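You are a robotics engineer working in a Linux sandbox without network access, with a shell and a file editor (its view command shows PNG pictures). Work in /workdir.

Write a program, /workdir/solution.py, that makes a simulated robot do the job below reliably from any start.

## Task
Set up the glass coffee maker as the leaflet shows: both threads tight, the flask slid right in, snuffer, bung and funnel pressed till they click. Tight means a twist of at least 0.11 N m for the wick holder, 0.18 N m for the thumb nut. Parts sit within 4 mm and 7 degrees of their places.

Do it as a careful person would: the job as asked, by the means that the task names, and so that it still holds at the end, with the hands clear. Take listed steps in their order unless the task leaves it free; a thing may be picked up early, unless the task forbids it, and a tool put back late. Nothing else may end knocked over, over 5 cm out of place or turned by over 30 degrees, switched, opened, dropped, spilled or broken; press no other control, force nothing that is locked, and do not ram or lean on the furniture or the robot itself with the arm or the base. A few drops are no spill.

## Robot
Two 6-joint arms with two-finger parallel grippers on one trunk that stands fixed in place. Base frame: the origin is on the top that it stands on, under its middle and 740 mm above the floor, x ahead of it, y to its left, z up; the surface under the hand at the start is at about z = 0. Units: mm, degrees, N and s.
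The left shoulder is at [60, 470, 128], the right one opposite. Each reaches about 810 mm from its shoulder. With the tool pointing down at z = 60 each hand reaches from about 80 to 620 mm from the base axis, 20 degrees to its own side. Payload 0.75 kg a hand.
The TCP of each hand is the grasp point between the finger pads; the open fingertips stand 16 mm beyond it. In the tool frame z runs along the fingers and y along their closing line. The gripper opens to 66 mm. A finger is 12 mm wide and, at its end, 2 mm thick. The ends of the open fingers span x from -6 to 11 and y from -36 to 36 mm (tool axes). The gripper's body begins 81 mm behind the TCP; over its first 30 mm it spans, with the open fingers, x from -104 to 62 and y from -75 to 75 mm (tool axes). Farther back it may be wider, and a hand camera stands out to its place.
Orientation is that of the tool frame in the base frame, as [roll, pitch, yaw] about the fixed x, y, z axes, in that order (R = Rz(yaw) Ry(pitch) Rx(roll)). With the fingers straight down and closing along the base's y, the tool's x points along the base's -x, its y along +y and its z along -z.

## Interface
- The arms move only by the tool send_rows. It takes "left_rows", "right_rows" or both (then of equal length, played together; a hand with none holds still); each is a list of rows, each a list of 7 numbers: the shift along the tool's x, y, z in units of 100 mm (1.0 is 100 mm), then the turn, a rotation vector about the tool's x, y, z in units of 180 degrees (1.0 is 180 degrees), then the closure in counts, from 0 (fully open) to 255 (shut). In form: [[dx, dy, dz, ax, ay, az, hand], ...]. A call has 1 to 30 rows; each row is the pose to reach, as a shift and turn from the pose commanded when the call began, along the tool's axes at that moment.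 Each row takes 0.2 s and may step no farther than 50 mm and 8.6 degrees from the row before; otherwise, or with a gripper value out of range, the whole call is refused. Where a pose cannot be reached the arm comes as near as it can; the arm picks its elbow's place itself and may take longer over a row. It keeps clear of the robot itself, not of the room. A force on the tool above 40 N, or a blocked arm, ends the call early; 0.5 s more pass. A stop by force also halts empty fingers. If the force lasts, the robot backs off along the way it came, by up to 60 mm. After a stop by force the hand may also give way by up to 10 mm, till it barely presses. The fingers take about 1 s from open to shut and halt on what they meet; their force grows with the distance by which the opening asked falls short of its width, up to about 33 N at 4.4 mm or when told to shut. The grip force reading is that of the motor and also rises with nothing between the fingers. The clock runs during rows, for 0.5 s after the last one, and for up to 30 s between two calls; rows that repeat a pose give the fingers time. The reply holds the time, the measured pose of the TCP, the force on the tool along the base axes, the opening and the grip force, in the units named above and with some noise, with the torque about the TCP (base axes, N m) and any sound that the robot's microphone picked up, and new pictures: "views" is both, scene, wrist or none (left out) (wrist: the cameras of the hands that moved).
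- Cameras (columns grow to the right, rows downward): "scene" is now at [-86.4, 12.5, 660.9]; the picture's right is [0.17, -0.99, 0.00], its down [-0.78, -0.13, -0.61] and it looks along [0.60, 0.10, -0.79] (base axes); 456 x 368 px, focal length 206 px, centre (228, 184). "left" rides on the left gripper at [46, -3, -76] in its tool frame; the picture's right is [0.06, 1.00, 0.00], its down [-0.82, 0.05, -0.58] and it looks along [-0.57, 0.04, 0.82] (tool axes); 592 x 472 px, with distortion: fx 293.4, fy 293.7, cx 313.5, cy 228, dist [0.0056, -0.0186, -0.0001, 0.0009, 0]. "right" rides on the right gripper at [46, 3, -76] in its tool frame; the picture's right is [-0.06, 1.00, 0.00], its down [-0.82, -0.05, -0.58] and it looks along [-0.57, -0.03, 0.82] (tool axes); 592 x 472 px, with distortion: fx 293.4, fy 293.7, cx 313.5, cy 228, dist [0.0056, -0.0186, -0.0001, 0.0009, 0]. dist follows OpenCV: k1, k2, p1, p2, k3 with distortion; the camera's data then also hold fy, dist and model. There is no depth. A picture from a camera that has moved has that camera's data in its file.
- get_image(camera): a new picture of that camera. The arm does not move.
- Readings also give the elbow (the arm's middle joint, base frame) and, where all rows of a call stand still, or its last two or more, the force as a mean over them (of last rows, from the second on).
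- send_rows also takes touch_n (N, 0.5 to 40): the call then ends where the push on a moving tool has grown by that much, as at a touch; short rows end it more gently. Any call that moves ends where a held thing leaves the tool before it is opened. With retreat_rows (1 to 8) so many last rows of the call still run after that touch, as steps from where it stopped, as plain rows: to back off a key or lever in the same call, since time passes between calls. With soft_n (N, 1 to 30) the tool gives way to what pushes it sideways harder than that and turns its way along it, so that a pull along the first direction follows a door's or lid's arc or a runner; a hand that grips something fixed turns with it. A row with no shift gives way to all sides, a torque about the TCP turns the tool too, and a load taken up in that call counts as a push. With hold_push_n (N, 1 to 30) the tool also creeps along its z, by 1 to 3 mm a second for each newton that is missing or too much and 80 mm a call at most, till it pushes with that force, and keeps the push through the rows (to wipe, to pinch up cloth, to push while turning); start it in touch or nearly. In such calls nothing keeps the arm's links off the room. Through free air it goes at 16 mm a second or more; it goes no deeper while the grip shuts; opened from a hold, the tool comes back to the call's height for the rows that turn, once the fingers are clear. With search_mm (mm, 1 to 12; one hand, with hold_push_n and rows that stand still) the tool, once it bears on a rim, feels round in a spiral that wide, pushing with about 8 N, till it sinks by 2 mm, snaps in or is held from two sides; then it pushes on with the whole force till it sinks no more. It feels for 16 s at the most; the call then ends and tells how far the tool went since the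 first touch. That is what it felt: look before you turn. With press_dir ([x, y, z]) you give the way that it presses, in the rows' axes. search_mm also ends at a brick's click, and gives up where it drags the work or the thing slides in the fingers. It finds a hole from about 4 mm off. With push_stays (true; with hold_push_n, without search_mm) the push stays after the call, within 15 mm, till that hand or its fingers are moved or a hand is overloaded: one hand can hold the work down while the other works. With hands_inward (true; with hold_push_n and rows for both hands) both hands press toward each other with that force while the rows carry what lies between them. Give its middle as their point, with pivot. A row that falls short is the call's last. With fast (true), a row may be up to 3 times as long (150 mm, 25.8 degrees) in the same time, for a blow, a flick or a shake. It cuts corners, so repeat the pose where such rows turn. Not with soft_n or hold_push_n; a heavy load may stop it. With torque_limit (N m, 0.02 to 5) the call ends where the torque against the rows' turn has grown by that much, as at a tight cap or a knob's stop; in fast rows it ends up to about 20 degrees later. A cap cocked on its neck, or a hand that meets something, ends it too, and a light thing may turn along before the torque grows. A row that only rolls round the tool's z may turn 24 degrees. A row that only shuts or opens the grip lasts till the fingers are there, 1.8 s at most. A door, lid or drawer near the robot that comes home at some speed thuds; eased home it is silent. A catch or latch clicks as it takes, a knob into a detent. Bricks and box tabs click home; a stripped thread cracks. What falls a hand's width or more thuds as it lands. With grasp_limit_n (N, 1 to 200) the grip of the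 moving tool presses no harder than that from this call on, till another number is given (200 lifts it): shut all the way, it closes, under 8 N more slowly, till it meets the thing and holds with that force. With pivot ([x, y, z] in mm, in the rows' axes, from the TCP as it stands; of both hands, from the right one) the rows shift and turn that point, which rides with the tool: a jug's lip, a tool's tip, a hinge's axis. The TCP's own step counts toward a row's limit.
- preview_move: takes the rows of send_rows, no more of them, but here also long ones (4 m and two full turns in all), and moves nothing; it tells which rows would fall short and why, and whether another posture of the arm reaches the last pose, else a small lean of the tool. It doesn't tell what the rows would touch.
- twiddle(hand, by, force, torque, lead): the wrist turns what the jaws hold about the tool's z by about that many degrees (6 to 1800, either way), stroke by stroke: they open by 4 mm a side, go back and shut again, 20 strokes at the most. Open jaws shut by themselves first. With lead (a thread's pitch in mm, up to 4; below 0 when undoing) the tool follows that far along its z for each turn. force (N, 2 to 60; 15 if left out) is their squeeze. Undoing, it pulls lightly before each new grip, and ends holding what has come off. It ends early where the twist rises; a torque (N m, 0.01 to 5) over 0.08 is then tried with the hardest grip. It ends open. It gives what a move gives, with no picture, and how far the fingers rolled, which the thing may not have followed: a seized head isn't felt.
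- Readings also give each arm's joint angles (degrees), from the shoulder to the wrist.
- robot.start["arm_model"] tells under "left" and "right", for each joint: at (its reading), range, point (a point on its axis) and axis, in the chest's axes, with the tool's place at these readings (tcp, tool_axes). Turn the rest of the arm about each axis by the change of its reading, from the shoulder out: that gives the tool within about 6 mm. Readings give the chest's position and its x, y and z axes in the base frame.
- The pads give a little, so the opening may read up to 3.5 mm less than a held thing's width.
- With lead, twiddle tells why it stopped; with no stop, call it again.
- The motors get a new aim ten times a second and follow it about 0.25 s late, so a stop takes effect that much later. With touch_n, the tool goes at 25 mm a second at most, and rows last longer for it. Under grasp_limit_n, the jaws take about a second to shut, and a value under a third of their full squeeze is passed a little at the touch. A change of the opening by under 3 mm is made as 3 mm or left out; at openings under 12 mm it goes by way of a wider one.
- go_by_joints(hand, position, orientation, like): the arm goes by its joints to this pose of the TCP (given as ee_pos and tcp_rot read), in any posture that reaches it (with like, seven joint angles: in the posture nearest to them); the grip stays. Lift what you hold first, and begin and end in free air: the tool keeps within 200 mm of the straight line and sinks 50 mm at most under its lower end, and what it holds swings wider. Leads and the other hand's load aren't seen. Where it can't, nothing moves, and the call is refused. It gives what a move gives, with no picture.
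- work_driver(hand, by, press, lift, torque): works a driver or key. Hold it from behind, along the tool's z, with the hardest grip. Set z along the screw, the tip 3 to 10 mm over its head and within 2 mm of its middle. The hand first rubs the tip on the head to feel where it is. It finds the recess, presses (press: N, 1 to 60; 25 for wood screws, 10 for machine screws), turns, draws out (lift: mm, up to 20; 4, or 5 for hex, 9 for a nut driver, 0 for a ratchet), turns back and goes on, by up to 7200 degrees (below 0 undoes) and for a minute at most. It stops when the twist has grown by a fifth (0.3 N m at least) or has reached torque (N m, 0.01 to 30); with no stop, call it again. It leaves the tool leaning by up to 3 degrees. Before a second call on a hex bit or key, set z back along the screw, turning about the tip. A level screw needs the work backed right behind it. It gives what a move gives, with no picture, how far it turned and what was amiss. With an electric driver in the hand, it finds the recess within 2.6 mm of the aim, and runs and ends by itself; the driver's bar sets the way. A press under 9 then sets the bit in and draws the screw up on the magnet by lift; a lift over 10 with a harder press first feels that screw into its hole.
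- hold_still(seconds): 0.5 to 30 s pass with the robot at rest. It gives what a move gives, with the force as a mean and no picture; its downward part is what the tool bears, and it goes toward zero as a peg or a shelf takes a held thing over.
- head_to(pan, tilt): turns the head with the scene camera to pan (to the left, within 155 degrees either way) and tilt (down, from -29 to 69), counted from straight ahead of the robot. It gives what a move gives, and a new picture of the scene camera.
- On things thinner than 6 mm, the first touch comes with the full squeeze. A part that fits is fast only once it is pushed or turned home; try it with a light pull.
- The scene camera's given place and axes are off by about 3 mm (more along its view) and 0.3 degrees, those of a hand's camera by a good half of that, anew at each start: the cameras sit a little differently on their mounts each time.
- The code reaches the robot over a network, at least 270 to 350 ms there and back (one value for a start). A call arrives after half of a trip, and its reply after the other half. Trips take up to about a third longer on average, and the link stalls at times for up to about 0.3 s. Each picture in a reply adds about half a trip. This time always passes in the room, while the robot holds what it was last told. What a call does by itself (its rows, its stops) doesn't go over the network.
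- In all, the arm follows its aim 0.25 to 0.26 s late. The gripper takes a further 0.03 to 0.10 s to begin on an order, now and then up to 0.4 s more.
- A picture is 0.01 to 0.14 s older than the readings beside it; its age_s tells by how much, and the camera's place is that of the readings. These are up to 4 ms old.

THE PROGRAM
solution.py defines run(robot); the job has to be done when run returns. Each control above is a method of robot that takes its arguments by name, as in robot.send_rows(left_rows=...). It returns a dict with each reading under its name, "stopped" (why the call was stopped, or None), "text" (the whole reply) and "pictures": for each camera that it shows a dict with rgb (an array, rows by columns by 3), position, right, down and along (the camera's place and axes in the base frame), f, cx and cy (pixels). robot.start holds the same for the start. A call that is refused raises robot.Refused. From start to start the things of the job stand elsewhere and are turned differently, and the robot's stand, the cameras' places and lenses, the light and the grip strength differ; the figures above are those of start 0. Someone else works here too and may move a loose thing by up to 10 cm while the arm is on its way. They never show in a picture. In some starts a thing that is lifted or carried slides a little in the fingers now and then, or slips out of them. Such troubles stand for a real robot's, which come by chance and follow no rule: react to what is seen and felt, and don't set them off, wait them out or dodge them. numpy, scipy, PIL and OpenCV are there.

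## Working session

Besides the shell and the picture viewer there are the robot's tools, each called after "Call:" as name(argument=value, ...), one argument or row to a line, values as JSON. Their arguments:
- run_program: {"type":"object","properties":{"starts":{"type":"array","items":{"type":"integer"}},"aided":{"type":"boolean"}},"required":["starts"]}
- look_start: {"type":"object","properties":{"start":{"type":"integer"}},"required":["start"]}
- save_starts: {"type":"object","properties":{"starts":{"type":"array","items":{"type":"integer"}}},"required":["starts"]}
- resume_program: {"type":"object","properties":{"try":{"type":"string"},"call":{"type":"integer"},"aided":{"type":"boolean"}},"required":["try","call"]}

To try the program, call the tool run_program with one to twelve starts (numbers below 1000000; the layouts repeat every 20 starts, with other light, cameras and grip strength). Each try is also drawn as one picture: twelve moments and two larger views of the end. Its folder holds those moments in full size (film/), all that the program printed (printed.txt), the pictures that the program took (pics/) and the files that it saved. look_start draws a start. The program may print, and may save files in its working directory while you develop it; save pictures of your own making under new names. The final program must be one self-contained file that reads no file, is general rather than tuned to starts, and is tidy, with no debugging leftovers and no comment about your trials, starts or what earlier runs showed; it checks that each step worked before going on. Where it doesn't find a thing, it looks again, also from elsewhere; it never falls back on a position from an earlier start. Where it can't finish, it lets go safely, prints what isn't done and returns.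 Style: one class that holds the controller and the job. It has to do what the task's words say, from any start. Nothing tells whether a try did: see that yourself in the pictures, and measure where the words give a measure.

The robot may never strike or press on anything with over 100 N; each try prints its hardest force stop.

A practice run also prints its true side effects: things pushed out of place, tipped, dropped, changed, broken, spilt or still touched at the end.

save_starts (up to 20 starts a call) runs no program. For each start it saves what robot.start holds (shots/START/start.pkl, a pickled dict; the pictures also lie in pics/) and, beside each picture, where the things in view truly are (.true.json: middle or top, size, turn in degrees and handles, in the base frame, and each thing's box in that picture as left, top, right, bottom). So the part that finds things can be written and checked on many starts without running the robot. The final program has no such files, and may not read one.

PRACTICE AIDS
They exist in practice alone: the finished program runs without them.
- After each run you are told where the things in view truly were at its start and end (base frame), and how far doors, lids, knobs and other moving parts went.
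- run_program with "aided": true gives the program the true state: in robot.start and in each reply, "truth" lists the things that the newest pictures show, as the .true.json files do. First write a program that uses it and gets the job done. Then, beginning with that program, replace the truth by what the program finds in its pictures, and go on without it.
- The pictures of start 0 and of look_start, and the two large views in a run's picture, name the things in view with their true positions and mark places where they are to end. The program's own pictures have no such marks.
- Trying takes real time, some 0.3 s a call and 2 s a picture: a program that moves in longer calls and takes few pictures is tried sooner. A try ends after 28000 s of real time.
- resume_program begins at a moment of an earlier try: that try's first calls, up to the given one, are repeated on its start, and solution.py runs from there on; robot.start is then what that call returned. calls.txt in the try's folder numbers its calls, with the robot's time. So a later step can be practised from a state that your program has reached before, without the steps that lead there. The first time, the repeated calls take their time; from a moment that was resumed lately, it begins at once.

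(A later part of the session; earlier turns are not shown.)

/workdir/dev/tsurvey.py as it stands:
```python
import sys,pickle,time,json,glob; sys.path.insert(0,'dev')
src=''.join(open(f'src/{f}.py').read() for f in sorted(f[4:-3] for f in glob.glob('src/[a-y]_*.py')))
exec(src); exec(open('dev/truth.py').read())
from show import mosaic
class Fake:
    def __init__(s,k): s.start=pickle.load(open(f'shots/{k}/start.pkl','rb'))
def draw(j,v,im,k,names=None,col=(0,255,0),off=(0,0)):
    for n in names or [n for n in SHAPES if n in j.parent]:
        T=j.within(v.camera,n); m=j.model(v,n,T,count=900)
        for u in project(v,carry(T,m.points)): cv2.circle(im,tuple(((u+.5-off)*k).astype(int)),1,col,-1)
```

```bash
cd /workdir && cat src/f_motion.py src/g_survey.py
```

```text
    # ------------------------------------------------------------- moving

    def read(self, reply):
        self.reply = reply
        self.heard += "".join(line for line in reply["text"].splitlines() if "heard" in line)
        for hand in HANDS:
            pose = shift(reply[hand + "_ee_pos"])
            pose[:3, :3] = Rotation.from_euler("xyz", reply[hand + "_tcp_rot"], degrees=True).as_matrix()
            joints = inverse(self.shoulder[hand], pose)
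            self.forget_drift(hand, joints - self.joints.get(hand, joints))
            self.read_tool[hand], self.joints[hand], self.gap[hand] = pose, joints, reply[hand + "_finger_gap"]

    def resync(self, hand, trust=1.0):
        """Take the arm to be at rest and unloaded, so that its reading tells its order."""
        told = self.joints[hand] - SAG * own_weight(self.joints[hand])
        self.order[hand], self.slack[hand] = trust * told + (1 - trust) * self.order[hand], np.zeros(6)

    def send(self, hand, orders, **options):
        """Play joint orders as rows; true if they ran to their end."""
        ends = np.vstack([self.order[hand], orders])
        tools = links(self.shoulder[hand], ends)[:, 6]
        steps = six_of(inv(tools[:-1]) @ tools[1:])
        counts = np.maximum(norm(steps[:, :3]) / 42, norm(steps[:, 3:]) / 7.5).astype(int) + 1
        orders = np.vstack([np.linspace(a, b, count + 1)[1:] for a, b, count in zip(ends, ends[1:], counts)])
        closure = round(255 * (1 - self.opening[hand] / WIDEST))
        for first in range(0, len(orders), 30):
            batch = np.vstack([self.order[hand], orders[first:first + 30]])
            poses = links(self.shoulder[hand], batch)[:, 6]
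            steps = six_of(inv(poses[0]) @ poses[1:]) / np.repeat([100, 180], 3)
            self.read(self.robot.send_rows(**{hand + "_rows": [[*step, closure] for step in steps.tolist()]}, **options))
            self.order[hand] = batch[-1]
            halted = self.reply["stopped"] or "out of reach" in self.reply["text"]
            if halted:
                self.resync(hand)
            self.mind_load(hand)
            if halted:
                return False
        return True

    def mind_load(self, hand):
        """Notice when the fingers have shut on nothing."""
        name = self.held(hand)
        if name and self.gap[hand] < 1:
            self.lose(name)
            raise RuntimeError(f"the {name} slipped out of the fingers")

    def grip(self, hand, opening):
        opening = min(opening, WIDEST)
        if opening != self.opening[hand]:
            self.opening[hand] = opening
            self.send(hand, self.order[hand][None])

    def orders_for(self, hand, path):
        """The orders that make the joints' readings go on from the first of a path despite friction and sag."""
        at, orders = path[0], []
        for joints, drag in zip(path[1:], friction(path[1:])):
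            moving = np.abs(joints - at) > 0.04
            self.slack[hand] = np.where(moving, drag * np.sign(joints - at), self.slack[hand])
            at = np.where(moving, joints, at)
            orders.append(at + self.slack[hand])
        return np.array(orders) - SAG * own_weight(path[1:])

    def drive(self, hand, path):
        """Follow a path of joint readings through free air, and ease off at its end so that the arm does not creep."""
        orders = self.orders_for(hand, np.vstack([self.joints[hand], path]))
        if not self.send(hand, np.vstack([orders, orders[[-1, -1, -1]], orders[-1] - self.slack[hand]])):
            raise RuntimeError(f"the {hand} arm was stopped: {self.reply['stopped'] or 'out of reach'}")
        self.resync(hand, 0.6)

    def glide(self, hand, goal, step=8.0):
        """Go straight to a pose."""
        self.drive(hand, self.solve(hand, line(self.pose(hand), goal, step, 3)))

    def inch(self, hand, goal, tip, force=None):
        """Take a short step, in which stiff joints with little to do leave it to the wrist to place the tip.

        With a force the tip may bear on something; without, what the step misses by is made up for in the next.
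        """
        joints, frames = self.joints[hand], self.true_links(hand, self.joints[hand])
        origin, axes = np.hsplit(twists(frames), 2)
        effects = np.hstack([np.radians(origin + np.cross(axes, moved(frames[6], tip))), axes]).T
        turn = self.solve(hand, goal) - joints
        busy = np.abs(turn) >= LEAST_TURN
        target = joints + np.linalg.pinv(effects * busy) @ effects @ turn
        self.slack[hand] = self.slack[hand] * busy
        orders = self.orders_for(hand, np.array([joints, target, target]))
        if not self.send(hand, orders + (0 if force is None else self.bearing(hand, joints, force, tip))):
            raise RuntimeError(f"the {hand} arm was stopped: {self.reply['stopped'] or 'out of reach'}")
        if force is None:
            self.order[hand] = self.order[hand] + 0.4 * (self.joints[hand] - target)

    def feed(self, hand, goal, onward, tip=PAD[:3, 3], push=None, stride=2.4):
        """Steer a point of the tool along a line to its goal, through free air or as far as a push takes it.

        Gives how far it fell short.
        """
        def remaining():
            return (moved(goal, tip) - moved(self.pose(hand), tip)) @ onward

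        whole, force, stalls = remaining(), 0, 0
        for _ in range(int(whole / stride) + (3 if push is None else 10)):
            left = remaining()
            if left < 0.9 or stalls == 2:
                break
            step = left / max(round(left / (stride if whole - left < 20 or left < 12 else 6)), 1)
            self.inch(hand, shift((step - left) * onward) @ goal, tip, push and force * onward)
            lag = step - left + remaining()
            if push:
                stalls = (stalls + 1) * (force == push and step - lag < 0.4)
                force = np.clip(force + 0.8 * lag, 0, push)
        return remaining()

    def settle(self, hand, goal, within=1.2):
        """Bring the pads to a pose that they are near."""
        for _ in range(3):
            if norm((goal @ PAD - self.pose(hand) @ PAD)[:3, 3]) > within:
                self.inch(hand, goal, PAD[:3, 3])

    def bearing(self, hand, joints, force, tip=PAD[:3, 3]):
        """What to add to the joints' orders so that a point of the tool exerts a force."""
        frames = self.true_links(hand, joints)
        return COMPLIANCE * joint_torques(frames, moved(frames[..., 6, :, :], tip), force)

    def press(self, hand, force, tip=PAD[:3, 3], correction=0):
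        """Make a point of the tool exert a force from where it is, and no other."""
        joints = self.joints[hand]
        load = self.bearing(hand, joints, force, tip)
        self.slack[hand] = friction(joints) * np.sign(load) * (np.abs(load) > norm(force) / 100)
        order = joints + correction + load + self.slack[hand] - SAG * own_weight(joints)
        self.send(hand, np.linspace(self.order[hand], order, 4)[[1, 2, 3, 3]])

    def follow(self, hand, way):
        """Go along a charted way, slowly at both ends."""
        dense = np.vstack([way[:1]] + [np.linspace(a, b, 41)[1:] for a, b in zip(way, way[1:])])
        tools = unchart(self.shoulder[hand], dense)
        path, steps = self.solve(hand, tools), six_of(inv(tools[:-1]) @ tools[1:])
        effort = np.max([norm(steps[:, :3]) / 30, norm(steps[:, 3:]) / 6, np.abs(np.diff(path, axis=0)).max(1) / 7], 0)
        gone = np.r_[0, np.cumsum(effort + 1e-9)]
        count = int(gone[-1]) + 4
        pace = np.minimum(np.minimum(np.arange(1, count + 1) / 2, np.arange(count, 0, -1) / 4), 1)
        marks = np.cumsum(pace) / pace.sum() * gone[-1]
        self.drive(hand, np.stack([np.interp(marks, gone, angles) for angles in path.T], -1))

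    def route(self, hand, goal, margin=18.0):
        """Charted corners of a short, clear way to a pose, or None: trees grow from both ends till they meet."""
        shoulder = self.shoulder[hand]
        ends = np.array([chart(shoulder, self.pose(hand)), chart(shoulder, goal)])

        def rooms(charted):
            joints = self.solve(hand, unchart(shoulder, charted))
            return np.minimum(self.clearance(hand, joints).min(1), margin + 4 * joint_room(joints))

        at_ends = rooms(ends)

        def clear(starts, stops):
            """The margin may dwindle toward an end that lies close to something."""
            verdicts = np.ones(len(starts), bool)
            for spacing in (70, 10):
                legs = [np.linspace(a, b, int(norm((b - a) * CHART_SCALE) / spacing) + 3)
                        for a, b in zip(starts[verdicts], stops[verdicts])]
                if legs:
                    path = np.vstack(legs)
                    needed = (at_ends[:, None] - 1 + 0.15 * cdist(ends * CHART_SCALE, path * CHART_SCALE)).min(0)
                    verdicts[verdicts] = np.logical_and.reduceat(rooms(path) >= np.minimum(margin, needed),
                                                                 np.cumsum([0] + [len(leg) for leg in legs[:-1]]))
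            return verdicts

        trees, tried = ([ends[:1]], [ends[1:]]), set()
        for attempt in range(30):
            tips = [np.array([way[-1] for way in tree]) for tree in trees]
            lengths = [np.array([norm(np.diff(way, axis=0) * CHART_SCALE).sum() for way in tree]) for tree in trees]
            cost = cdist(tips[0] * CHART_SCALE, tips[1] * CHART_SCALE) + lengths[0][:, None] + lengths[1]
            cost *= self.random.uniform(1, 1 + attempt / 8, cost.shape)
            pairs = [pair for pair in zip(*np.unravel_index(cost.argsort(None), cost.shape)) if pair not in tried][:24]
            tried.update(pairs)
            first, second = np.array(pairs, int).reshape(-1, 2).T
            for index in np.flatnonzero(clear(tips[0][first], tips[1][second])):
                way, kept = np.vstack([trees[0][first[index]], trees[1][second[index]][::-1]]), [0]
                while kept[-1] < len(way) - 1:
                    later = np.arange(kept[-1] + 1, len(way))
                    kept.append(later[clear(way[[kept[-1]] * len(later)], way[later])].max(initial=later[0]))
                return way[kept]
            for tree, own, others in zip(trees, tips, tips[::-1]):
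                roots = self.random.integers(len(tree), size=16)
                shoots = own[roots] + ((self.random.normal(size=(16, 6)) * [6, 50, 50, 15, 0, 0] + [0, 0, 90, 0, 0, 0])
                                       * self.random.uniform(0, 1.4, (16, 1)))
                shoots += (self.random.choice(others, 16) - shoots) * self.random.uniform(0, 1, (16, 6)) ** 4
                if not self.held(hand) or attempt > 6:
                    shoots[:, 5] += self.random.normal(size=16) * 15
                tree += [np.vstack([tree[root], shoot])
                         for root, shoot, fine in zip(roots, shoots, clear(own[roots], shoots)) if fine]
        return None

    def limbs(self, hand, joints, riders=np.zeros((0, 4))):
        """Centres and radii of balls that cover an arm and its hand, and of those that ride on the tool."""
        frames, balls = self.true_links(hand, joints), np.vstack([HAND_BALLS, riders])
        arm = np.stack([moved(frames[..., link, :, :], centre) for link, centre, _ in ARM_BALLS], -2)
        return (np.concatenate([arm, carry(frames[..., 6, :, :], balls[:, :3])], -2),
                np.r_[[radius for _, _, radius in ARM_BALLS], balls[:, 3]])

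    def riders(self, hand, gap=None, ignore=()):
        """Balls that cover the fingers and what they hold."""
        load = [carry(self.within(hand, name), HULLS[name]) for name in self.family(hand)[1:] if name not in ignore]
        return np.vstack([finger_balls(self.gap[hand] if gap is None else gap)]
                         + [np.c_[points, np.ones(len(points))] for points in load])

    def clearance(self, hand, joints, riders=None, ignore=(), partner=None):
        """For each posture and ball of an arm, its room from anything else; the bulky balls keep more.

        The other arm is taken in the postures given as partner, else as it stands.
        """
        centres, radii = self.limbs(hand, joints, self.riders(hand) if riders is None else riders)
        radii[:ARM_END] += 8
        radii[ARM_END:HAND_END] += 2
        inside = np.minimum(centres[..., 1] - self.sides[0], self.sides[1] - centres[..., 1]) + OVERHANG + 8
        room = np.minimum(centres[..., 2], inside) - radii
        things = [(SHAPES[name], self.pose(name), BULK[name], 0) for name in THINGS
                  if name not in (*ignore, *self.family(hand))]
        things += [(TRUNK, np.eye(4), 700, 0)]
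        things += [(ARM_BASE, shift(self.shoulder[side] * [1, 1, 0]), 200, ARM_END * (side == hand)) for side in HANDS]
        for solids, pose, size, first in things:
            near = norm(centres - pose[:3, 3]) < size + radii + 30
            near[:, :first] = False
            gaps = distance_to(solids, carry(inv(pose), centres[near])) - radii[np.nonzero(near)[1]]
            room[near] = np.minimum(room[near], gaps)
        room = np.minimum(room, beyond(self.leaflet, centres) - radii)
        body, upper = slice(ARM_END, HAND_END), slice(0, ARM_END - 6, 2)
        own = norm(centres[:, body, None] - centres[:, None, upper]) - radii[upper]
        room[:, body] = np.minimum(room[:, body], own.min(-1) - radii[body] + 10)
        for posture in [self.joints[OTHER[hand]]] if partner is None else partner:
            others, sizes = self.limbs(OTHER[hand], posture, finger_balls(self.gap[OTHER[hand]]))
            near = norm(centres[..., None, :] - others[[6, 14, ARM_END + 3]]).min(-1) < 280
            apart = (cdist(centres[near], others) - sizes).min(-1) - radii[np.nonzero(near)[1]] - 8
            room[near] = np.minimum(room[near], apart)
        return room

    def trouble(self, hand, poses, **surroundings):
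        """For each row of tool poses, how near its worst one comes to a joint's end or to anything else."""
        joints = self.solve(hand, poses)
        slack = joint_room(joints).min(1)
        costs = np.where(slack > 0, 15 * np.exp(-np.abs(slack) / 3), np.inf)
        for first in range(0, (slack > 0).sum(), 50):
            rows = np.flatnonzero(slack > 0)[first:first + 50]
            room = self.clearance(hand, joints[rows].reshape(-1, 6), **surroundings)
            room[:, HAND_END:] += 5 * (room[:, HAND_END:] > 0)
            room = room.reshape(len(rows), -1)
            costs[rows] += np.where(room.min(1) > 0, np.sqrt((3000 * np.exp(-np.abs(room) / 2.5)).sum(1)), np.inf)
        return costs

    def go_to_best(self, hand, poses, costs):
        """Travel to the cheapest of some poses that a way leads to; gives its index."""
        costs = costs + self.random.normal(size=len(costs)) * self.daring
        for _ in range(4):
            best = costs.argmin()
            if costs[best] == np.inf:
                break
            way = self.route(hand, poses[best])
            if way is not None:
                self.follow(hand, way)
                return best
            costs[norm(six_of(inv(poses[best]) @ poses) * [1, 1, 1, 3, 3, 3]) < 90] = np.inf
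        raise RuntimeError(f"no clear way for the {hand} arm")

    # ---------------------------------------------------------- searching

    def park(self, hand):
        """Raise a hand over its own side of the table."""
        inward = -np.sign(self.shoulder[hand][1])
        poses = unchart(self.shoulder[hand], np.array([(inward * azimuth, radius, 280, 0, 0, 20)
                                                       for azimuth in (10, 30) for radius in (330, 400)]))
        if norm(self.pose(hand)[:3, 3] - poses[:, :3, 3]).min() > 40:
            self.go_to_best(hand, poses, self.trouble(hand, poses[:, None]) + np.arange(len(poses)))

    def peer(self, hand, point, distance, elevation, across=np.zeros(3), partner=None):
        """Give a hand's camera a free view of a point from about this far and high, and across a direction."""
        headings, tilts = np.mgrid[-180:180:15, -45:76:10].reshape(2, -1)
        lens, poses, costs = self.base[LENS[hand]], [], []
        for stretch in (1, 1.25, 1.6):
            sightline = carry(lens, np.outer(np.linspace(0, stretch * distance, 21), unit(np.array([0, -0.28, 1]))))
            tools = shift(point) @ spin(Z, headings) @ spin(Y, 180 - tilts) @ shift(-sightline[-1])
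            rays = unit(moved(tools, lens[:3, 3]) - point)
            riders = np.vstack([self.riders(hand), np.c_[sightline[2:15], np.zeros(13)]])
            poses.append(tools)
            costs.append(self.trouble(hand, tools[:, None], riders=riders, partner=partner) + 30 * (stretch - 1)
                         + np.abs(np.degrees(np.arcsin(rays[:, 2])) - elevation) / 3 + 25 * (rays @ across) ** 2
                         + norm((self.solve(hand, tools) - self.joints[hand]) * JOINT_EFFORT) / 30)
        self.go_to_best(hand, np.vstack(poses), np.concatenate(costs))
        return self.look(hand)

    def overlook(self, point):
        """Look down at a point of the table with the nearer hand, from above any tall thing that is missing."""
        hand = "left" if point[1] > 0 else "right"
        self.park(OTHER[hand])
        self.grip(hand, WIDEST)
        return self.peer(hand, point, 380 if self.lost & {STAND, FLASK, RACK} else 280, 70)

    def seek(self, name):
        """Make sure that a thing's place is known: try where it was, what the head sees, then all of the table."""
        if self.known(name):
            return
        root = next(lost for lost in self.lost if name in self.family(lost))
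        spots = [self.pose(root)[:3, 3]] * bool(self.pose(root)[2, 3] > -100)
        for hand in HANDS:
            self.park(hand)
        view = self.look("scene")
        guesses = self.candidates(view, FULL_RACK if root == RACK else root, view.reach)
        spots += [pose[:3, 3] * [1, 1, 0] for _, pose in sorted(guesses, key=lambda guess: -guess[0])[:3]]
        sweep = self.table_points(60)
        sweep = sweep[np.min([norm(sweep - shoulder * [1, 1, 0]) for shoulder in self.shoulder.values()], 0) > 130]
        spots = np.array(spots + sorted(sweep, key=lambda spot: norm(spot - (spots or sweep)[0]))).reshape(-1, 3)
        while len(spots) and not self.known(name):
            spot, spots = spots[0], spots[1:]
            with suppress(RuntimeError):
                view = self.overlook(spot)
                ahead = carry(inv(self.pose(view.camera)), spots[:, None] + 25 * np.vstack([np.eye(3), -np.eye(2, 3)]))
                spots = spots[~(cells_of(view, ahead)[1] & (norm(ahead) < reach_for(view, root))).all(1)]
        if not self.known(name):
            raise RuntimeError(f"the {name} is nowhere to be seen")

    def begin(self):
        """Survey the table, and let both hands' cameras find how their arms truly stand."""
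        self.read(self.robot.head_to(pan=0, tilt=66))
        self.put(LENS["scene"], None, lens_pose(self.reply["pictures"]["scene"]), (3, 3, 5, 0.3, 0.3, 0.3))
        for hand in HANDS:
            self.park(hand)
        view = self.view("scene")
        self.survey_table(view)
        self.find(view)
        for hand in HANDS:
            self.fit_fingers(hand)
        self.seek(STAND)
        for hand in HANDS:
            self.park(OTHER[hand])
            self.peer(hand, self.pose(STAND)[:3, 3], 380, 60)
        for name in (RACK, FLASK):
            self.seek(name)
```

```bash
cd /workdir && cat src/h_skills.py
```

```text
    # ------------------------------------------------------------ fitting

    def seat_of(self, name):
        """Where a part belongs on its base, turned about its own axis as it is now."""
        seat = STEPS[name].seat
        if name in THREADS:
            seat = seat @ shift(-UP * THREADS[name].pitch * min(self.turned[name], THREADS[name].run) / 360)
        return seat @ spin(Z, heading_of(inv(seat) @ self.within(STEPS[name].base, name)) * (name != BRACKET))

    def misfit(self, name, offset=np.zeros(3)):
        """How far a part's nose is from its place, in its base's axes, and how far the part leans."""
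        actual, wanted = self.within(STEPS[name].base, name), shift(offset) @ self.seat_of(name)
        return moved(actual, nose(name)) - moved(wanted, nose(name)), lean_of(inv(wanted) @ actual)

    def sits(self, name):
        miss, lean = self.misfit(name)
        return abs(miss[2]) < min(STEPS[name].entry / 2, 3) and norm(miss[:2]) < 3 and lean < 4

    def aim(self, hand, name, offset):
        """The tool's pose that brings its part to an offset from the seat."""
        return self.pose(STEPS[name].base) @ shift(offset) @ self.seat_of(name) @ inv(self.within(hand, name))

    def disturb(self):
        """Allow that the stand and what sits loosely on it have given way."""
        for name in set(self.family(STAND)).intersection(PLAY):
            self.loosen(name, PLAY[name], shift(nose(name)))

    def check_load(self, hand, name, slip):
        """See how a part lies in the fingers now."""
        self.allow_slip(name, slip)
        if name not in self.look(hand).seen:
            raise RuntimeError(f"the {name} does not show between the fingers")

    def placings(self, hand, name, grasps, **surroundings):
        """For tool poses in a part's frame, where the tool begins its way to the seat and what that way costs."""
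        step = STEPS[name]
        poses = self.pose(step.base) @ shift(approach(name)) @ step.seat @ grasps[:, None]
        poses = np.concatenate([poses, backed(poses[:, -1:], 35)], 1)
        costs = self.trouble(hand, poses, riders=finger_balls(loose_gap(name)), ignore=[name], **surroundings)
        if name == FUNNEL:  # pressed from the side of the fork's mouth, it does not drive the flask out
            costs += 6 - 6 * (inv(self.pose(BRACKET) @ STEPS[FLASK].seat) @ poses[:, -2] @ PAD)[:, 0, 3] / RIM
        return poses[:, 0], costs

    def pickings(self, hand, name, poses, ignore=()):
        """What it costs to bring the open fingers to some poses and to lift a part from there."""
        costs, fingers = np.full(len(poses), np.inf), finger_balls(wide_gap(name))
        steep = (poses[:, 2, 2] < -0.45) & (np.abs(poses[:, 2, 1]) < 0.15)
        costs[steep] = self.trouble(hand, backed(poses[steep, None], [0, 25, 70]), riders=fingers, ignore=ignore, partner=[])
        free = costs < np.inf
        costs[free] += self.trouble(hand, lift_of(name) @ poses[free, None], riders=fingers, ignore=[name], partner=[])
        return costs

    def fittings(self, hand, name, kinds):
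        """For each of some kinds' grasps, what it costs to fit the part with it."""
        return np.concatenate([
            np.full(len(poses), drawback + (drawback < np.inf and self.placings(hand, name, poses, partner=[])[1].min()))
            for _, drawback, poses in kinds])

    def go_over(self, name):
        """Choose the hand and grasp that suit both picking a part and fitting it, or else putting it down; go there."""
        kinds = grasps_of(name, 4 if self.daring else 15)
        tilts = np.concatenate([[kind.tilt] * len(kind.poses) for kind in kinds])
        poses = off_table(self.pose(name) @ np.vstack([kind.poses for kind in kinds]))
        detours = DETOUR + np.abs(lean_down(name, tilts)) + np.abs(tilts - 20) / 4
        onward = {hand: np.minimum(self.fittings(hand, name, kinds), detours) for hand in HANDS}
        costs = {hand: self.pickings(hand, name, poses) + onward[hand] for hand in HANDS}
        hand = min(HANDS, key=lambda hand: costs[hand].min() + self.daring * self.random.normal())
        self.park(OTHER[hand])
        self.grip(hand, wide_gap(name))
        best = self.go_to_best(hand, backed(poses, 70), costs[hand])
        return hand, inv(self.pose(name)) @ poses[best], onward[hand][best] < DETOUR

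    def set_down(self, hand, name):
        """Put a held part on a free spot of the table from which it is easy to fit, and let go."""
        grasp = inv(self.within(hand, name))
        square = spin(Z, -np.degrees(np.arctan2(-grasp[0, 1], grasp[1, 1])))
        tilt = chart(np.zeros(3), square @ grasp)[5]
        turns = spin(Z, np.arange(0, 360, 20))
        spots = self.table_points(50)
        spots = spots[(beyond(self.table, spots) < -70) & (norm(spots - self.pose(STAND)[:3, 3]) < 330)]
        poses = shift(spots)[:, None] @ turns @ resting(name, spin(Y, lean_down(name, tilt)) @ square) @ grasp
        costs = self.trouble(hand, shift(np.outer([50, 8], UP)) @ poses.reshape(-1, 1, 4, 4)).reshape(poses.shape[:2])
        grasps = np.vstack([kind.poses for kind in grasps_of(name)])
        fittings = {side: self.fittings(side, name, grasps_of(name)) for side in HANDS}
        for spot, row in zip(spots, costs):
            if row.min() < np.inf:
                rest = shift(spot) @ turns[row.argmin()] @ resting(name, spin(Y, LEANS[name][0])) @ square
                row += min(DETOUR, *(np.min(self.pickings(side, name, off_table(rest @ grasps[cost < np.inf]), [name])
                                            + cost[cost < np.inf], initial=np.inf) for side, cost in fittings.items()))
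        poses = poses.reshape(-1, 4, 4)
        goal = poses[self.go_to_best(hand, shift(50 * UP) @ poses, costs.ravel())]
        self.glide(hand, shift(12 * UP) @ goal)
        self.feed(hand, shift(-8 * UP) @ goal, -UP, push=3)
        self.press(hand, np.zeros(3))
        self.lose(name)
        self.grip(hand, wide_gap(name))
        self.glide(hand, backed(self.pose(hand), 70))

    def shut_on(self, hand, name, grasp):
        self.settle(hand, self.pose(name) @ grasp)
        self.grip(hand, 0)
        if not max(0.6 * STEPS[name].width, 1) < self.gap[hand] < STEPS[name].width + 5:
            raise RuntimeError(f"the fingers missed the {name}")

    def pick(self, name):
        """Take a part and lift it; true if the grasp is one to fit it with."""
        self.seek(name)
        planned = self.pose(name)
        hand, grasp, fit = self.go_over(name)
        for close in (False, True):
            if close:
                self.glide(hand, backed(self.pose(name) @ grasp, 22))
            if name not in self.look(hand).seen:
                self.lost.add(name)
            if not self.known(name) or norm((self.pose(name) - planned)[:3, 3]) > 15:
                raise RuntimeError(f"the {name} is not where it was")
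        goal = self.pose(name) @ grasp
        self.feed(hand, goal, unit(goal[:3, 2] - UP), stride=3.5)
        self.shut_on(hand, name, grasp)
        self.attach(name, hand)
        self.base[name] = shift(0, -(self.base[name] @ grasp)[1, 3], 0) @ self.base[name]
        self.glide(hand, lift_of(name) @ self.pose(hand))
        self.check_load(hand, name, 1)
        return fit

    def doubt_at_nose(self, name):
        """The level direction in which a part's nose is least sure against its base, as long as the doubt."""
        pose, slope = self.relation(STEPS[name].base, name)
        slope = (self.pose(name)[:3, :3] @ (slope[:3] + np.cross(np.radians(slope[3:]).T, nose(name)).T))[:2]
        values, vectors = np.linalg.eigh(slope @ self.doubt @ slope.T)
        return np.r_[vectors[:, 1], 0] * np.sqrt(values[1])

    def watch(self, hand, name):
        """Let the free hand look from the side at where the other's part goes in; true if it found a place for that."""
        way = approach(name)
        point = moved(self.pose(STEPS[name].base) @ shift(way[-2]) @ STEPS[name].seat, nose(name))
        postures = self.solve(hand, self.aim(hand, name, way))
        self.grip(OTHER[hand], WIDEST)
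        try:
            self.peer(OTHER[hand], point, 150, 20, unit(self.doubt_at_nose(name)), postures)
        except RuntimeError:
            self.park(OTHER[hand])
            return False
        return True

    def line_up(self, hand, name):
        """Bring a held part to the start of its way in; gives the hands whose cameras see it there."""
        gate, onward = approach(name)[1], unit(approach(name)[2] - approach(name)[1])
        cameras, astray = [hand] + [OTHER[hand]] * self.watch(hand, name), True
        for attempt in range(5):
            if astray:
                self.glide(hand, self.aim(hand, name, gate - 8 * onward))
                self.feed(hand, self.aim(hand, name, gate), self.pose(STEPS[name].base)[:3, :3] @ onward,
                          moved(self.within(hand, name), nose(name)))
            self.allow_slip(name, 0.07)
            views = [self.look(camera) for camera in cameras]
            seen = {thing for view in views for thing in view.seen}.difference(views[-1].absent)
            if name not in seen or seen.isdisjoint([STEPS[name].base, STAND]):
                raise RuntimeError(f"the {name} and its place do not show together")
            if attempt == 0 and (name in (BRACKET, FUNNEL) or norm(self.doubt_at_nose(name)) > 0.6 + (name == ROD)):
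                cameras = [hand] + [OTHER[hand]] * self.watch(hand, name)
            astray = norm(self.misfit(name, gate)[0]) > 2.2
            if not astray:
                return cameras
        raise RuntimeError(f"the {name} does not come into line")

    def way_in(self, hand, name):
        """A held part's approach; the rod is let go as low as the fingers reach into the funnel."""
        way = approach(name)
        if name == ROD:
            lower = way[-1] - np.outer(np.arange(2, 18, 2), UP)
            room = self.clearance(hand, self.solve(hand, self.aim(hand, name, lower)), finger_balls(loose_gap(name)))
            way[-1] -= 2 * UP * (room.min(1) > 3).sum()
        return way

    def slide_in(self, hand, name, aside):
        """Move a lined-up part along its way in as far as it goes freely; true if it has entered."""
        step, way = STEPS[name], self.way_in(hand, name)
        for start, end in zip(way[1:], way[2:]):
            short = self.feed(hand, self.aim(hand, name, end + aside), self.pose(step.base)[:3, :3] @ unit(end - start),
                              moved(self.within(hand, name), nose(name)), step.push)
            if short > np.clip(step.entry / 2 + 1.5, 4.5, 12):
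                return False
        return True

    def level_with(self, hand, pose):
        """A pose raised or lowered to the tool's present height."""
        return shift(UP * (self.pose(hand) - pose)[2, 3]) @ pose

    def clicked(self):
        return self.heard.rfind("snap") > self.heard.rfind("pop")

    def press_home(self, hand, name):
        """Press a part into its seat, harder and harder till it clicks, while the hand is kept on its line."""
        start, correction = self.pose(hand), 0
        aim = moved(self.pose(FLASK), nose(FLASK)) - (start @ PAD)[:3, 3]  # so that the flask does not tip in the fork
        way = unit(aim) if name == FUNNEL else -UP
        for force in range(4, CLICKING[name] + 1, 2):
            strayed = self.solve(hand, self.level_with(hand, start)) - self.joints[hand]
            correction += 0.7 * strayed
            self.press(hand, force * way, correction=strayed + correction)
            if self.clicked():
                break

    def push_in(self, name):
        """Push the flask back to the end of the fork with shut fingers, if it has crept out."""
        if self.misfit(name)[0][0] < 1:
            return
        headings, tilts = np.mgrid[100:261:10, 40:71:5].reshape(2, -1)
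        touches = STEPS[name].seat @ hand_pose((26, 0, 119), headings, tilts) @ inv(PAD)
        out = shift(self.misfit(name)[0][0] + 12, 0, 0)
        poses = self.pose(BRACKET) @ np.stack([backed(out @ touches, 30), out @ touches, touches], 1)
        costs = {hand: self.trouble(hand, poses, riders=finger_balls(0), ignore=[name], partner=[])
                 + np.abs(headings - 180) / 20 for hand in HANDS}
        hand = min(HANDS, key=lambda hand: costs[hand].min() + self.daring * self.random.normal())
        self.park(OTHER[hand])
        self.grip(hand, 0)
        touch = touches[self.go_to_best(hand, poses[:, 0], costs[hand])]
        self.look(hand)
        for pose in (out @ touch, touch, touch, out @ touch, backed(out @ touch, 30)):
            self.glide(hand, self.pose(BRACKET) @ pose, 3)
        self.disturb()
        self.loosen(name, (out[0, 3] / 2, 0, 0, 0, 0, 0), inv(self.within(BRACKET, name)))
        self.grip(hand, WIDEST)
        if name not in self.look(hand).seen or not self.sits(name):
            raise RuntimeError(f"the {name} does not go right in")
        self.settle_in(name)

    def insert(self, hand, name):
        """Fit a held part into its seat; gives the hands whose cameras see it there.

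        Where it catches, it is drawn back, looked at from another side and tried a little off the mark.
        """
        for attempt in range(6):
            cameras, self.heard = self.line_up(hand, name), ""
            entered = self.slide_in(hand, name, moved(spin(Z, 137 * attempt), (1.4 * (attempt > 1), 0, 0)))
            if entered and name in CLICKING:
                self.press_home(hand, name)
            self.press(hand, np.zeros(3))
            self.disturb()
            self.allow_slip(name, 0.5)
            for camera in cameras:
                self.look(camera)
            if entered and (name in (*CLICKING, ROD) or self.sits(name)):
                return cameras
            self.back_out(hand, name)
        raise RuntimeError(f"the {name} does not go in")

    def back_out(self, hand, name):
        """Draw a held part back along its way in."""
        way = approach(name)
        across = np.cross(unit(way[2] - way[1]), np.cross(self.misfit(name, way[1])[0], unit(way[2] - way[1])))
        self.glide(hand, self.aim(hand, name, way[1] + across + 8 * unit(way[1] - way[2])), 4)

    def install(self, name):
        """Put a part in its place and see that it stays there."""
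        well_held = self.daring < 9 if self.parent[name] in HANDS else self.pick(name)
        hand = self.parent[name]
        self.seek(STAND)
        self.park(OTHER[hand])
        turns = spin(Z, np.arange(0, 360, 360 if name == BRACKET else 10))
        poses, costs = self.placings(hand, name, turns @ inv(self.within(hand, name)))
        if not well_held or costs.min() == np.inf:
            self.set_down(hand, name)
            raise RuntimeError(f"the {name} has been put down for another grasp")
        self.go_to_best(hand, poses, costs)
        self.check_load(hand, name, 0.5)
        cameras = self.insert(hand, name)
        self.attach(name, STEPS[name].base)
        if name == ROD:  # it drops the last bit and the funnel's throat centres it
            self.put(name, FUNNEL, STEPS[name].seat, (0.5, 0.5, 1, 0.5, 0.5, 0))
        self.grip(hand, loose_gap(name))
        self.glide(hand, backed(self.pose(hand), 35))
        self.disturb()
        self.loosen(name, (1, 1, 1.5, 2, 2, name == BRACKET), shift(nose(name)))
        seen = [thing for camera in cameras for thing in self.look(camera).seen]
        if not (self.clicked() if name in CLICKING else name in seen and self.sits(name)):
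            raise RuntimeError(f"the {name} is not home")
        self.settle_in(name)
        self.park(OTHER[hand])

    def settle_in(self, name):
        doubts = np.add(PLAY.get(name, 0), (0.4, 0.4, 0.3, 0.5, 1.5, 1) if name == BRACKET else (0.4, 0.4, 0.3, 0.5, 0.5, FREE))
        self.pin(name, STEPS[name].base, self.seat_of(name), doubts)

    # ----------------------------------------------------------- screwing

    def widest_stroke(self, name):
        """The hand that can turn a part farthest in one go, and its poses in the part's frame along that stroke."""
        strokes = []
        for hand in HANDS:
            azimuth = chart(self.shoulder[hand], self.pose(name))[0] - heading_of(self.pose(name))
            handicap = self.footholds(OTHER[hand], [])[1].min() / 5 if name == NUT else 0
            for tilt in range(-20, 41, 5):
                grasps = grasp_of(name, azimuth + np.arange(175, -180, -5), tilt)
                joints = self.solve(hand, self.pose(name) @ grasps)
                room = self.clearance(hand, joints, finger_balls(loose_gap(name)), [name], [])
                fine = (joint_room(joints) > 4) & (room.min(1) > 2) & (room[:, :HAND_END].min(1) > 8)
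                fine[1:] &= np.abs(np.diff(joints, axis=0)).max(1) < 12
                for first, end in np.flatnonzero(np.diff(np.r_[0, fine, 0])).reshape(-1, 2):
                    spare = max(end - first - 45, 0) // 2
                    worth = end - first - 2 * spare - abs(tilt) - handicap + self.daring * self.random.normal()
                    strokes += [(worth, hand, grasps[first + spare:end - spare])] * int(end - first > 6)
        if not strokes:
            raise RuntimeError(f"neither hand has room to turn the {name}")
        return max(strokes, key=lambda stroke: stroke[0])[1:]

    def footholds(self, hand, partner):
        """Poses in the stand's frame in which shut fingers touch its foot, and their costs."""
        places, headings, tilts = np.mgrid[-90:91:30, -180:180:20, 10:51:10].reshape(3, -1)
        tips = moved(spin(Z, places), (45, 0, 14)) + np.outer(6 * np.sin(np.radians(tilts)), UP)
        touches = hand_pose(tips, headings, tilts) @ inv(PAD)
        poses = self.pose(STAND) @ shift(np.outer([40, 8], UP)) @ touches[:, None]
        costs = self.trouble(hand, poses, riders=finger_balls(0), partner=partner)
        return touches, costs + np.abs(places) / 30 + np.abs(tilts - 30) / 10

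    def hold_stand(self, hand, partner):
        """Press the stand's foot onto the table."""
        self.grip(hand, 0)
        touches, costs = self.footholds(hand, partner)
        touch = touches[self.go_to_best(hand, self.pose(STAND) @ shift(40 * UP) @ touches, costs)]
        self.look(hand)
        self.glide(hand, self.pose(STAND) @ touch, 4)
        for force in (5, 10, 12):
            self.press(hand, -force * UP, 2 * PAD[:3, 3])

    def twist(self, hand):
        """The torque about the upright that the tool's roll joint feels."""
        axis = self.read_tool[hand][:3, 2]
        return axis @ self.reply[hand + "_torque"] / axis[2]

    def swing(self, hand, name, tool, start, end, push=0, **options):
        """Turn the tool clockwise about a part's axis, between two angles from a pose; true if it got there."""
        angles = np.r_[np.linspace(start, end, int(abs(end - start) / 7) + 2), end]
        centre = shift(self.pose(name)[:3, 3])
        path = self.solve(hand, centre @ spin(Z, -angles) @ inv(centre) @ tool)
        return self.send(hand, self.orders_for(hand, path) + self.bearing(hand, path[1:], -push * UP), **options)

    def stroke(self, hand, name, span, idle):
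        """Turn a gripped part, step by step once it nears its seat, till it is tight or the stroke is used up."""
        thread, tool, angle = THREADS[name], self.pose(hand), 0
        self.press(hand, -thread.push * UP)
        while angle < span and self.tightness[name] < thread.twist:
            free, twist = thread.run - 120 - self.turned[name], self.tightness[name]
            step = min(span - angle, max(free, 0.6 * (thread.twist - twist) / thread.stiffness, 3))
            guard = {"torque_limit": 0.1} if step > 20 else {}
            if not self.swing(hand, name, self.level_with(hand, tool), angle, angle + step, thread.push, **guard):
                self.turned[name] = max(self.turned[name], thread.run - 120)
                return
            angle += step
            self.turned[name] += step
            expected = twist + thread.stiffness * step * (twist > 0.08 and not guard)
            felt = self.twist(hand) - idle
            self.tightness[name] = min((expected + felt) / 2, felt + 0.03)

    def screw(self, name):
        """Turn a part down its thread, stroke by stroke, till it is tight."""
        hand, grasps = self.widest_stroke(name)
        span, gap = 5 * (len(grasps) - 1), loose_gap(name)
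        self.park(OTHER[hand])
        if name == NUT:  # the post stands at the stand's edge, where a push on the nut would not keep the stand still
            self.hold_stand(OTHER[hand], [self.joints[hand], *self.solve(hand, self.pose(name) @ grasps[::6])])
        self.grip(hand, gap)
        middle = len(grasps) // 2
        self.go_to_best(hand, backed(self.pose(name) @ grasps[[middle]], 35), np.zeros(1))
        self.look(hand)
        self.glide(hand, self.pose(name) @ grasps[middle], 5)
        tool, idle = self.pose(hand), []
        for angle in range(0, 15, 3):
            self.swing(hand, name, tool, angle, angle + 3)
            idle.append(self.twist(hand))
        while self.tightness[name] < THREADS[name].twist:
            if self.turned[name] > THREADS[name].run + 720:
                raise RuntimeError(f"the {name} does not get tight")
            turned = (heading_of(self.pose(name) @ grasps[0]) - heading_of(self.pose(hand)) + 30) % 360 - 30
            self.swing(hand, name, self.pose(name) @ grasps[0], turned, 0)
            self.press(hand, np.zeros(3))
            self.resync(hand)
            self.look(hand)
            self.shut_on(hand, name, grasps[0])
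            self.stroke(hand, name, span, np.mean(idle))
            self.press(hand, np.zeros(3))
            self.grip(hand, gap)
            self.disturb()
            self.base[name][2, 3] = self.seat_of(name)[2, 3]
        self.glide(hand, backed(self.pose(hand), 35))
        self.loosen(name, (0.5, 0.5, 2, 1, 1, 0))
        if name == NUT:  # it has drawn the bracket level
            self.loosen(BRACKET, (0, 0, 0.3, 1, 2, 1.5))
        self.look(hand)
        if not self.sits(name):
            raise RuntimeError(f"the {name} is not screwed down")
        self.settle_in(name)

    # ------------------------------------------------------------ the job

    def withdraw(self):
        """Let go of whatever is not being carried, and back away from what is close."""
        for hand in HANDS:
            name = self.held(hand)
            if self.clearance(hand, self.joints[hand][None]).min() > 8:
                continue
            self.press(hand, np.zeros(3))
            if not name:
                self.grip(hand, max(self.opening[hand], self.gap[hand] + 15))
                self.glide(hand, backed(self.pose(hand), 35))
            elif norm(self.misfit(name)[0][:2]) < 8 + norm(approach(name)[1, :2]):
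                self.back_out(hand, name)

    def persist(self, action, name):
        """Try a step till it works, each time more freely."""
        for attempt in range(8):
            self.daring = 3 * attempt
            try:
                self.withdraw()
                return action(name)
            except (RuntimeError, self.robot.Refused) as mishap:
                print(f"{name}: {mishap}")
        raise RuntimeError(f"gave up on the {name}")

    def work(self):
        self.begin()
        for name in STEPS:
            self.persist(self.install, name)
            if name in THREADS:
                self.persist(self.screw, name)
            if name in self.family(FLASK):
                self.persist(self.push_in, FLASK)
        self.withdraw()
        for hand in HANDS:
            self.park(hand)
```

```bash
cd /workdir && cat dev/ed.py rs lg sl && cat dev/t11.py | head -80
```

```text
def sub(path,a,b,n=1):
    path='/workdir/'+path if '/' in path else '/workdir/src/'+path+'.py'
    s=open(path).read(); assert a in s,(path,a); open(path,'w').write(s.replace(a,b,n))
#!/bin/sh
# rs RUN CALL : build solution.py with that checkpoint inside
sh mk.sh ${3:-m1}; python3 - $1 $2 <<'P'
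import sys,pickle,base64,zlib
c=pickle.load(open(f'runs/{sys.argv[1]}/ck_{sys.argv[2]}.pkl','rb')); s=pickle.load(open('shots/1/start.pkl','rb'))
for p in s['pictures'].values(): p['rgb']=None
c['start']=s
open('solution.py','a').write(f"\nimport zlib,base64\nCK=zlib.decompress(base64.b64decode({base64.b64encode(zlib.compress(pickle.dumps(c)))!r}))\n")
P
rm -f log.txt looks.pkl sends.pkl
#!/bin/sh
# lg RUN A B [regex of lines to drop]
awk -v a=$2 -v b=$3 '/^[0-9]+ /{on=($1>=a&&$1<=b)} on' runs/$1/log.txt | grep -v -E "^      (${4:-lost})" | sed -E 's/(_run_module_as_main|_run_code|go_to_best|follow)\///g; s/\/drive//; s/ +/ /g' | cut -c1-${W:-150}
#!/bin/sh
# sl RUN END N : the N calls before END, only moves and misfits
./lg $1 $(($2-${3:-12})) $2 "lost|went|stand|burner|flask|funnel|filter|lid|bung|thumb|snuffer|wick|bracket" | grep -v LOOK | sed -E 's/install\///; s/ T\[[^]]*\]//'
exec(open('dev/tsurvey.py').read()); exec(open('dev/fake.py').read())
import os,re
class Mock(CoffeeMakerJob):
    def look(s,c): return SimpleNamespace(seen=list(THINGS),absent=[])
    def press(s,*a,**k): s.heard="snap"
    def allow_slip(s,*a): pass
    def doubt_at_nose(s,n):
        h=s.parent[n]; return .1*unit((s.pose(n)-s.pose(LENS[h]))[:3,3]*[1,1,0]+1e-3)
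    def shut_on(s,h,n,g):
        s.robot.width[h]=STEPS[n].width; CoffeeMakerJob.shut_on(s,h,n,g); s.robot.width[h]=0 if s.mode=='screw' else s.robot.width[h]
    def grip(s,h,o):
        if o: s.robot.width[h]=0
        CoffeeMakerJob.grip(s,h,o)
    def twist(s,h): return max(0,s.turned[s.cur]-THREADS[s.cur].run)*THREADS[s.cur].stiffness if s.opening[h]==0 else 0
    def go_to_best(s,h,p,c):
        b=CoffeeMakerJob.go_to_best(s,h,p,c); f=sys._getframe(1).f_code.co_name
        if f!='park':
            ch=chart(s.shoulder[h],p[b]); e=''
            if f=='peer': r=s.pose(LENS[h])[:3,3]-sys._getframe(1).f_locals['point']; e=f" d{norm(r):.0f} el{np.degrees(np.arcsin(r[2]/norm(r))):.0f}"
            s.out.append(f"{f[:4]} {h[0]} t{ch[5]:.0f} c{c[b]:.0f}{e}")
        return b
    def lose(s,n):
        CoffeeMakerJob.lose(s,n); P=s.pose(n); l=min(LEANS[n],key=lambda l:abs(l-lean_of(P))); d=P[:3,2]
        s.out.append(f'DOWN {P[:2,3].round()} lean {lean_of(P):.0f}')
        s.base[n]=resting(n,shift(P[:3,3])@(spin(Z,heading_of(P)) if l==0 else spin(Z,np.degrees(np.arctan2(d[1],d[0])))@spin(Y,l))); s.lost.discard(n)
    def persist(s,a,n):
        def b(n):
            try: a(n)
            except RuntimeError as e:
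                import traceback; raise RuntimeError(str(e)+' in '+'/'.join(f.name for f in traceback.extract_tb(e.__traceback__)[2:]))
        return CoffeeMakerJob.persist(s,b,n)
    def widest_stroke(s,n):
        h,g=CoffeeMakerJob.widest_stroke(s,n); s.out.append(f'span{5*len(g)-5}'); return h,g
Kin.hold_still=lambda s,**a:dict(s.r); Kin.Refused=KeyError
def setup(k):
    r=Kin(k); j=Mock(r); j.out=[]
    j.put(LENS['scene'],None,lens_pose(r.start['pictures']['scene']),np.ones(6)); j.survey_table(j.view('scene',r.start['pictures']['scene']))
    j.sides={17:(-660,560),0:(-575,660),4:(-575,660),10:(-575,660)}.get(k%20,(-600,600))
    for h in HANDS: j.bias[SLOT[h,'flex']]=0
    for n,T in layout(k).items():
        if n in THINGS and n not in IN_RACK: j.put(n,None,T,np.ones(6))
    j.lost=set(); return r,j
if __name__=='__main__':
  for k in map(int,sys.argv[1:]):
    r,j=setup(k); t0=time.time(); print('== layout',k)
    try:
        for n in STEPS:
            j.cur=n; j.out=[]; c0=r.r['clock']; t1=time.time(); j.mode='put'; j.persist(j.install,n)
            if n in THREADS: j.mode='screw'; j.persist(j.screw,n)
            (os.environ.get('V') or any(int(c)>55 for c in re.findall(r' c(\d+)',' '.join(j.out))) or any(int(c)<60 for c in re.findall(r'span(\d+)',' '.join(j.out))) or not any(o.startswith('peer') for o in j.out)) and print(f"  {n[:7]:8}{r.r['clock']-c0:4.0f}s {time.time()-t1:3.0f}cpu",' | '.join(j.out),flush=True)
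    except RuntimeError as e: print('FAIL',e,j.out)
    print('total',round(r.r['clock']),r.calls,round(time.time()-t0))
```

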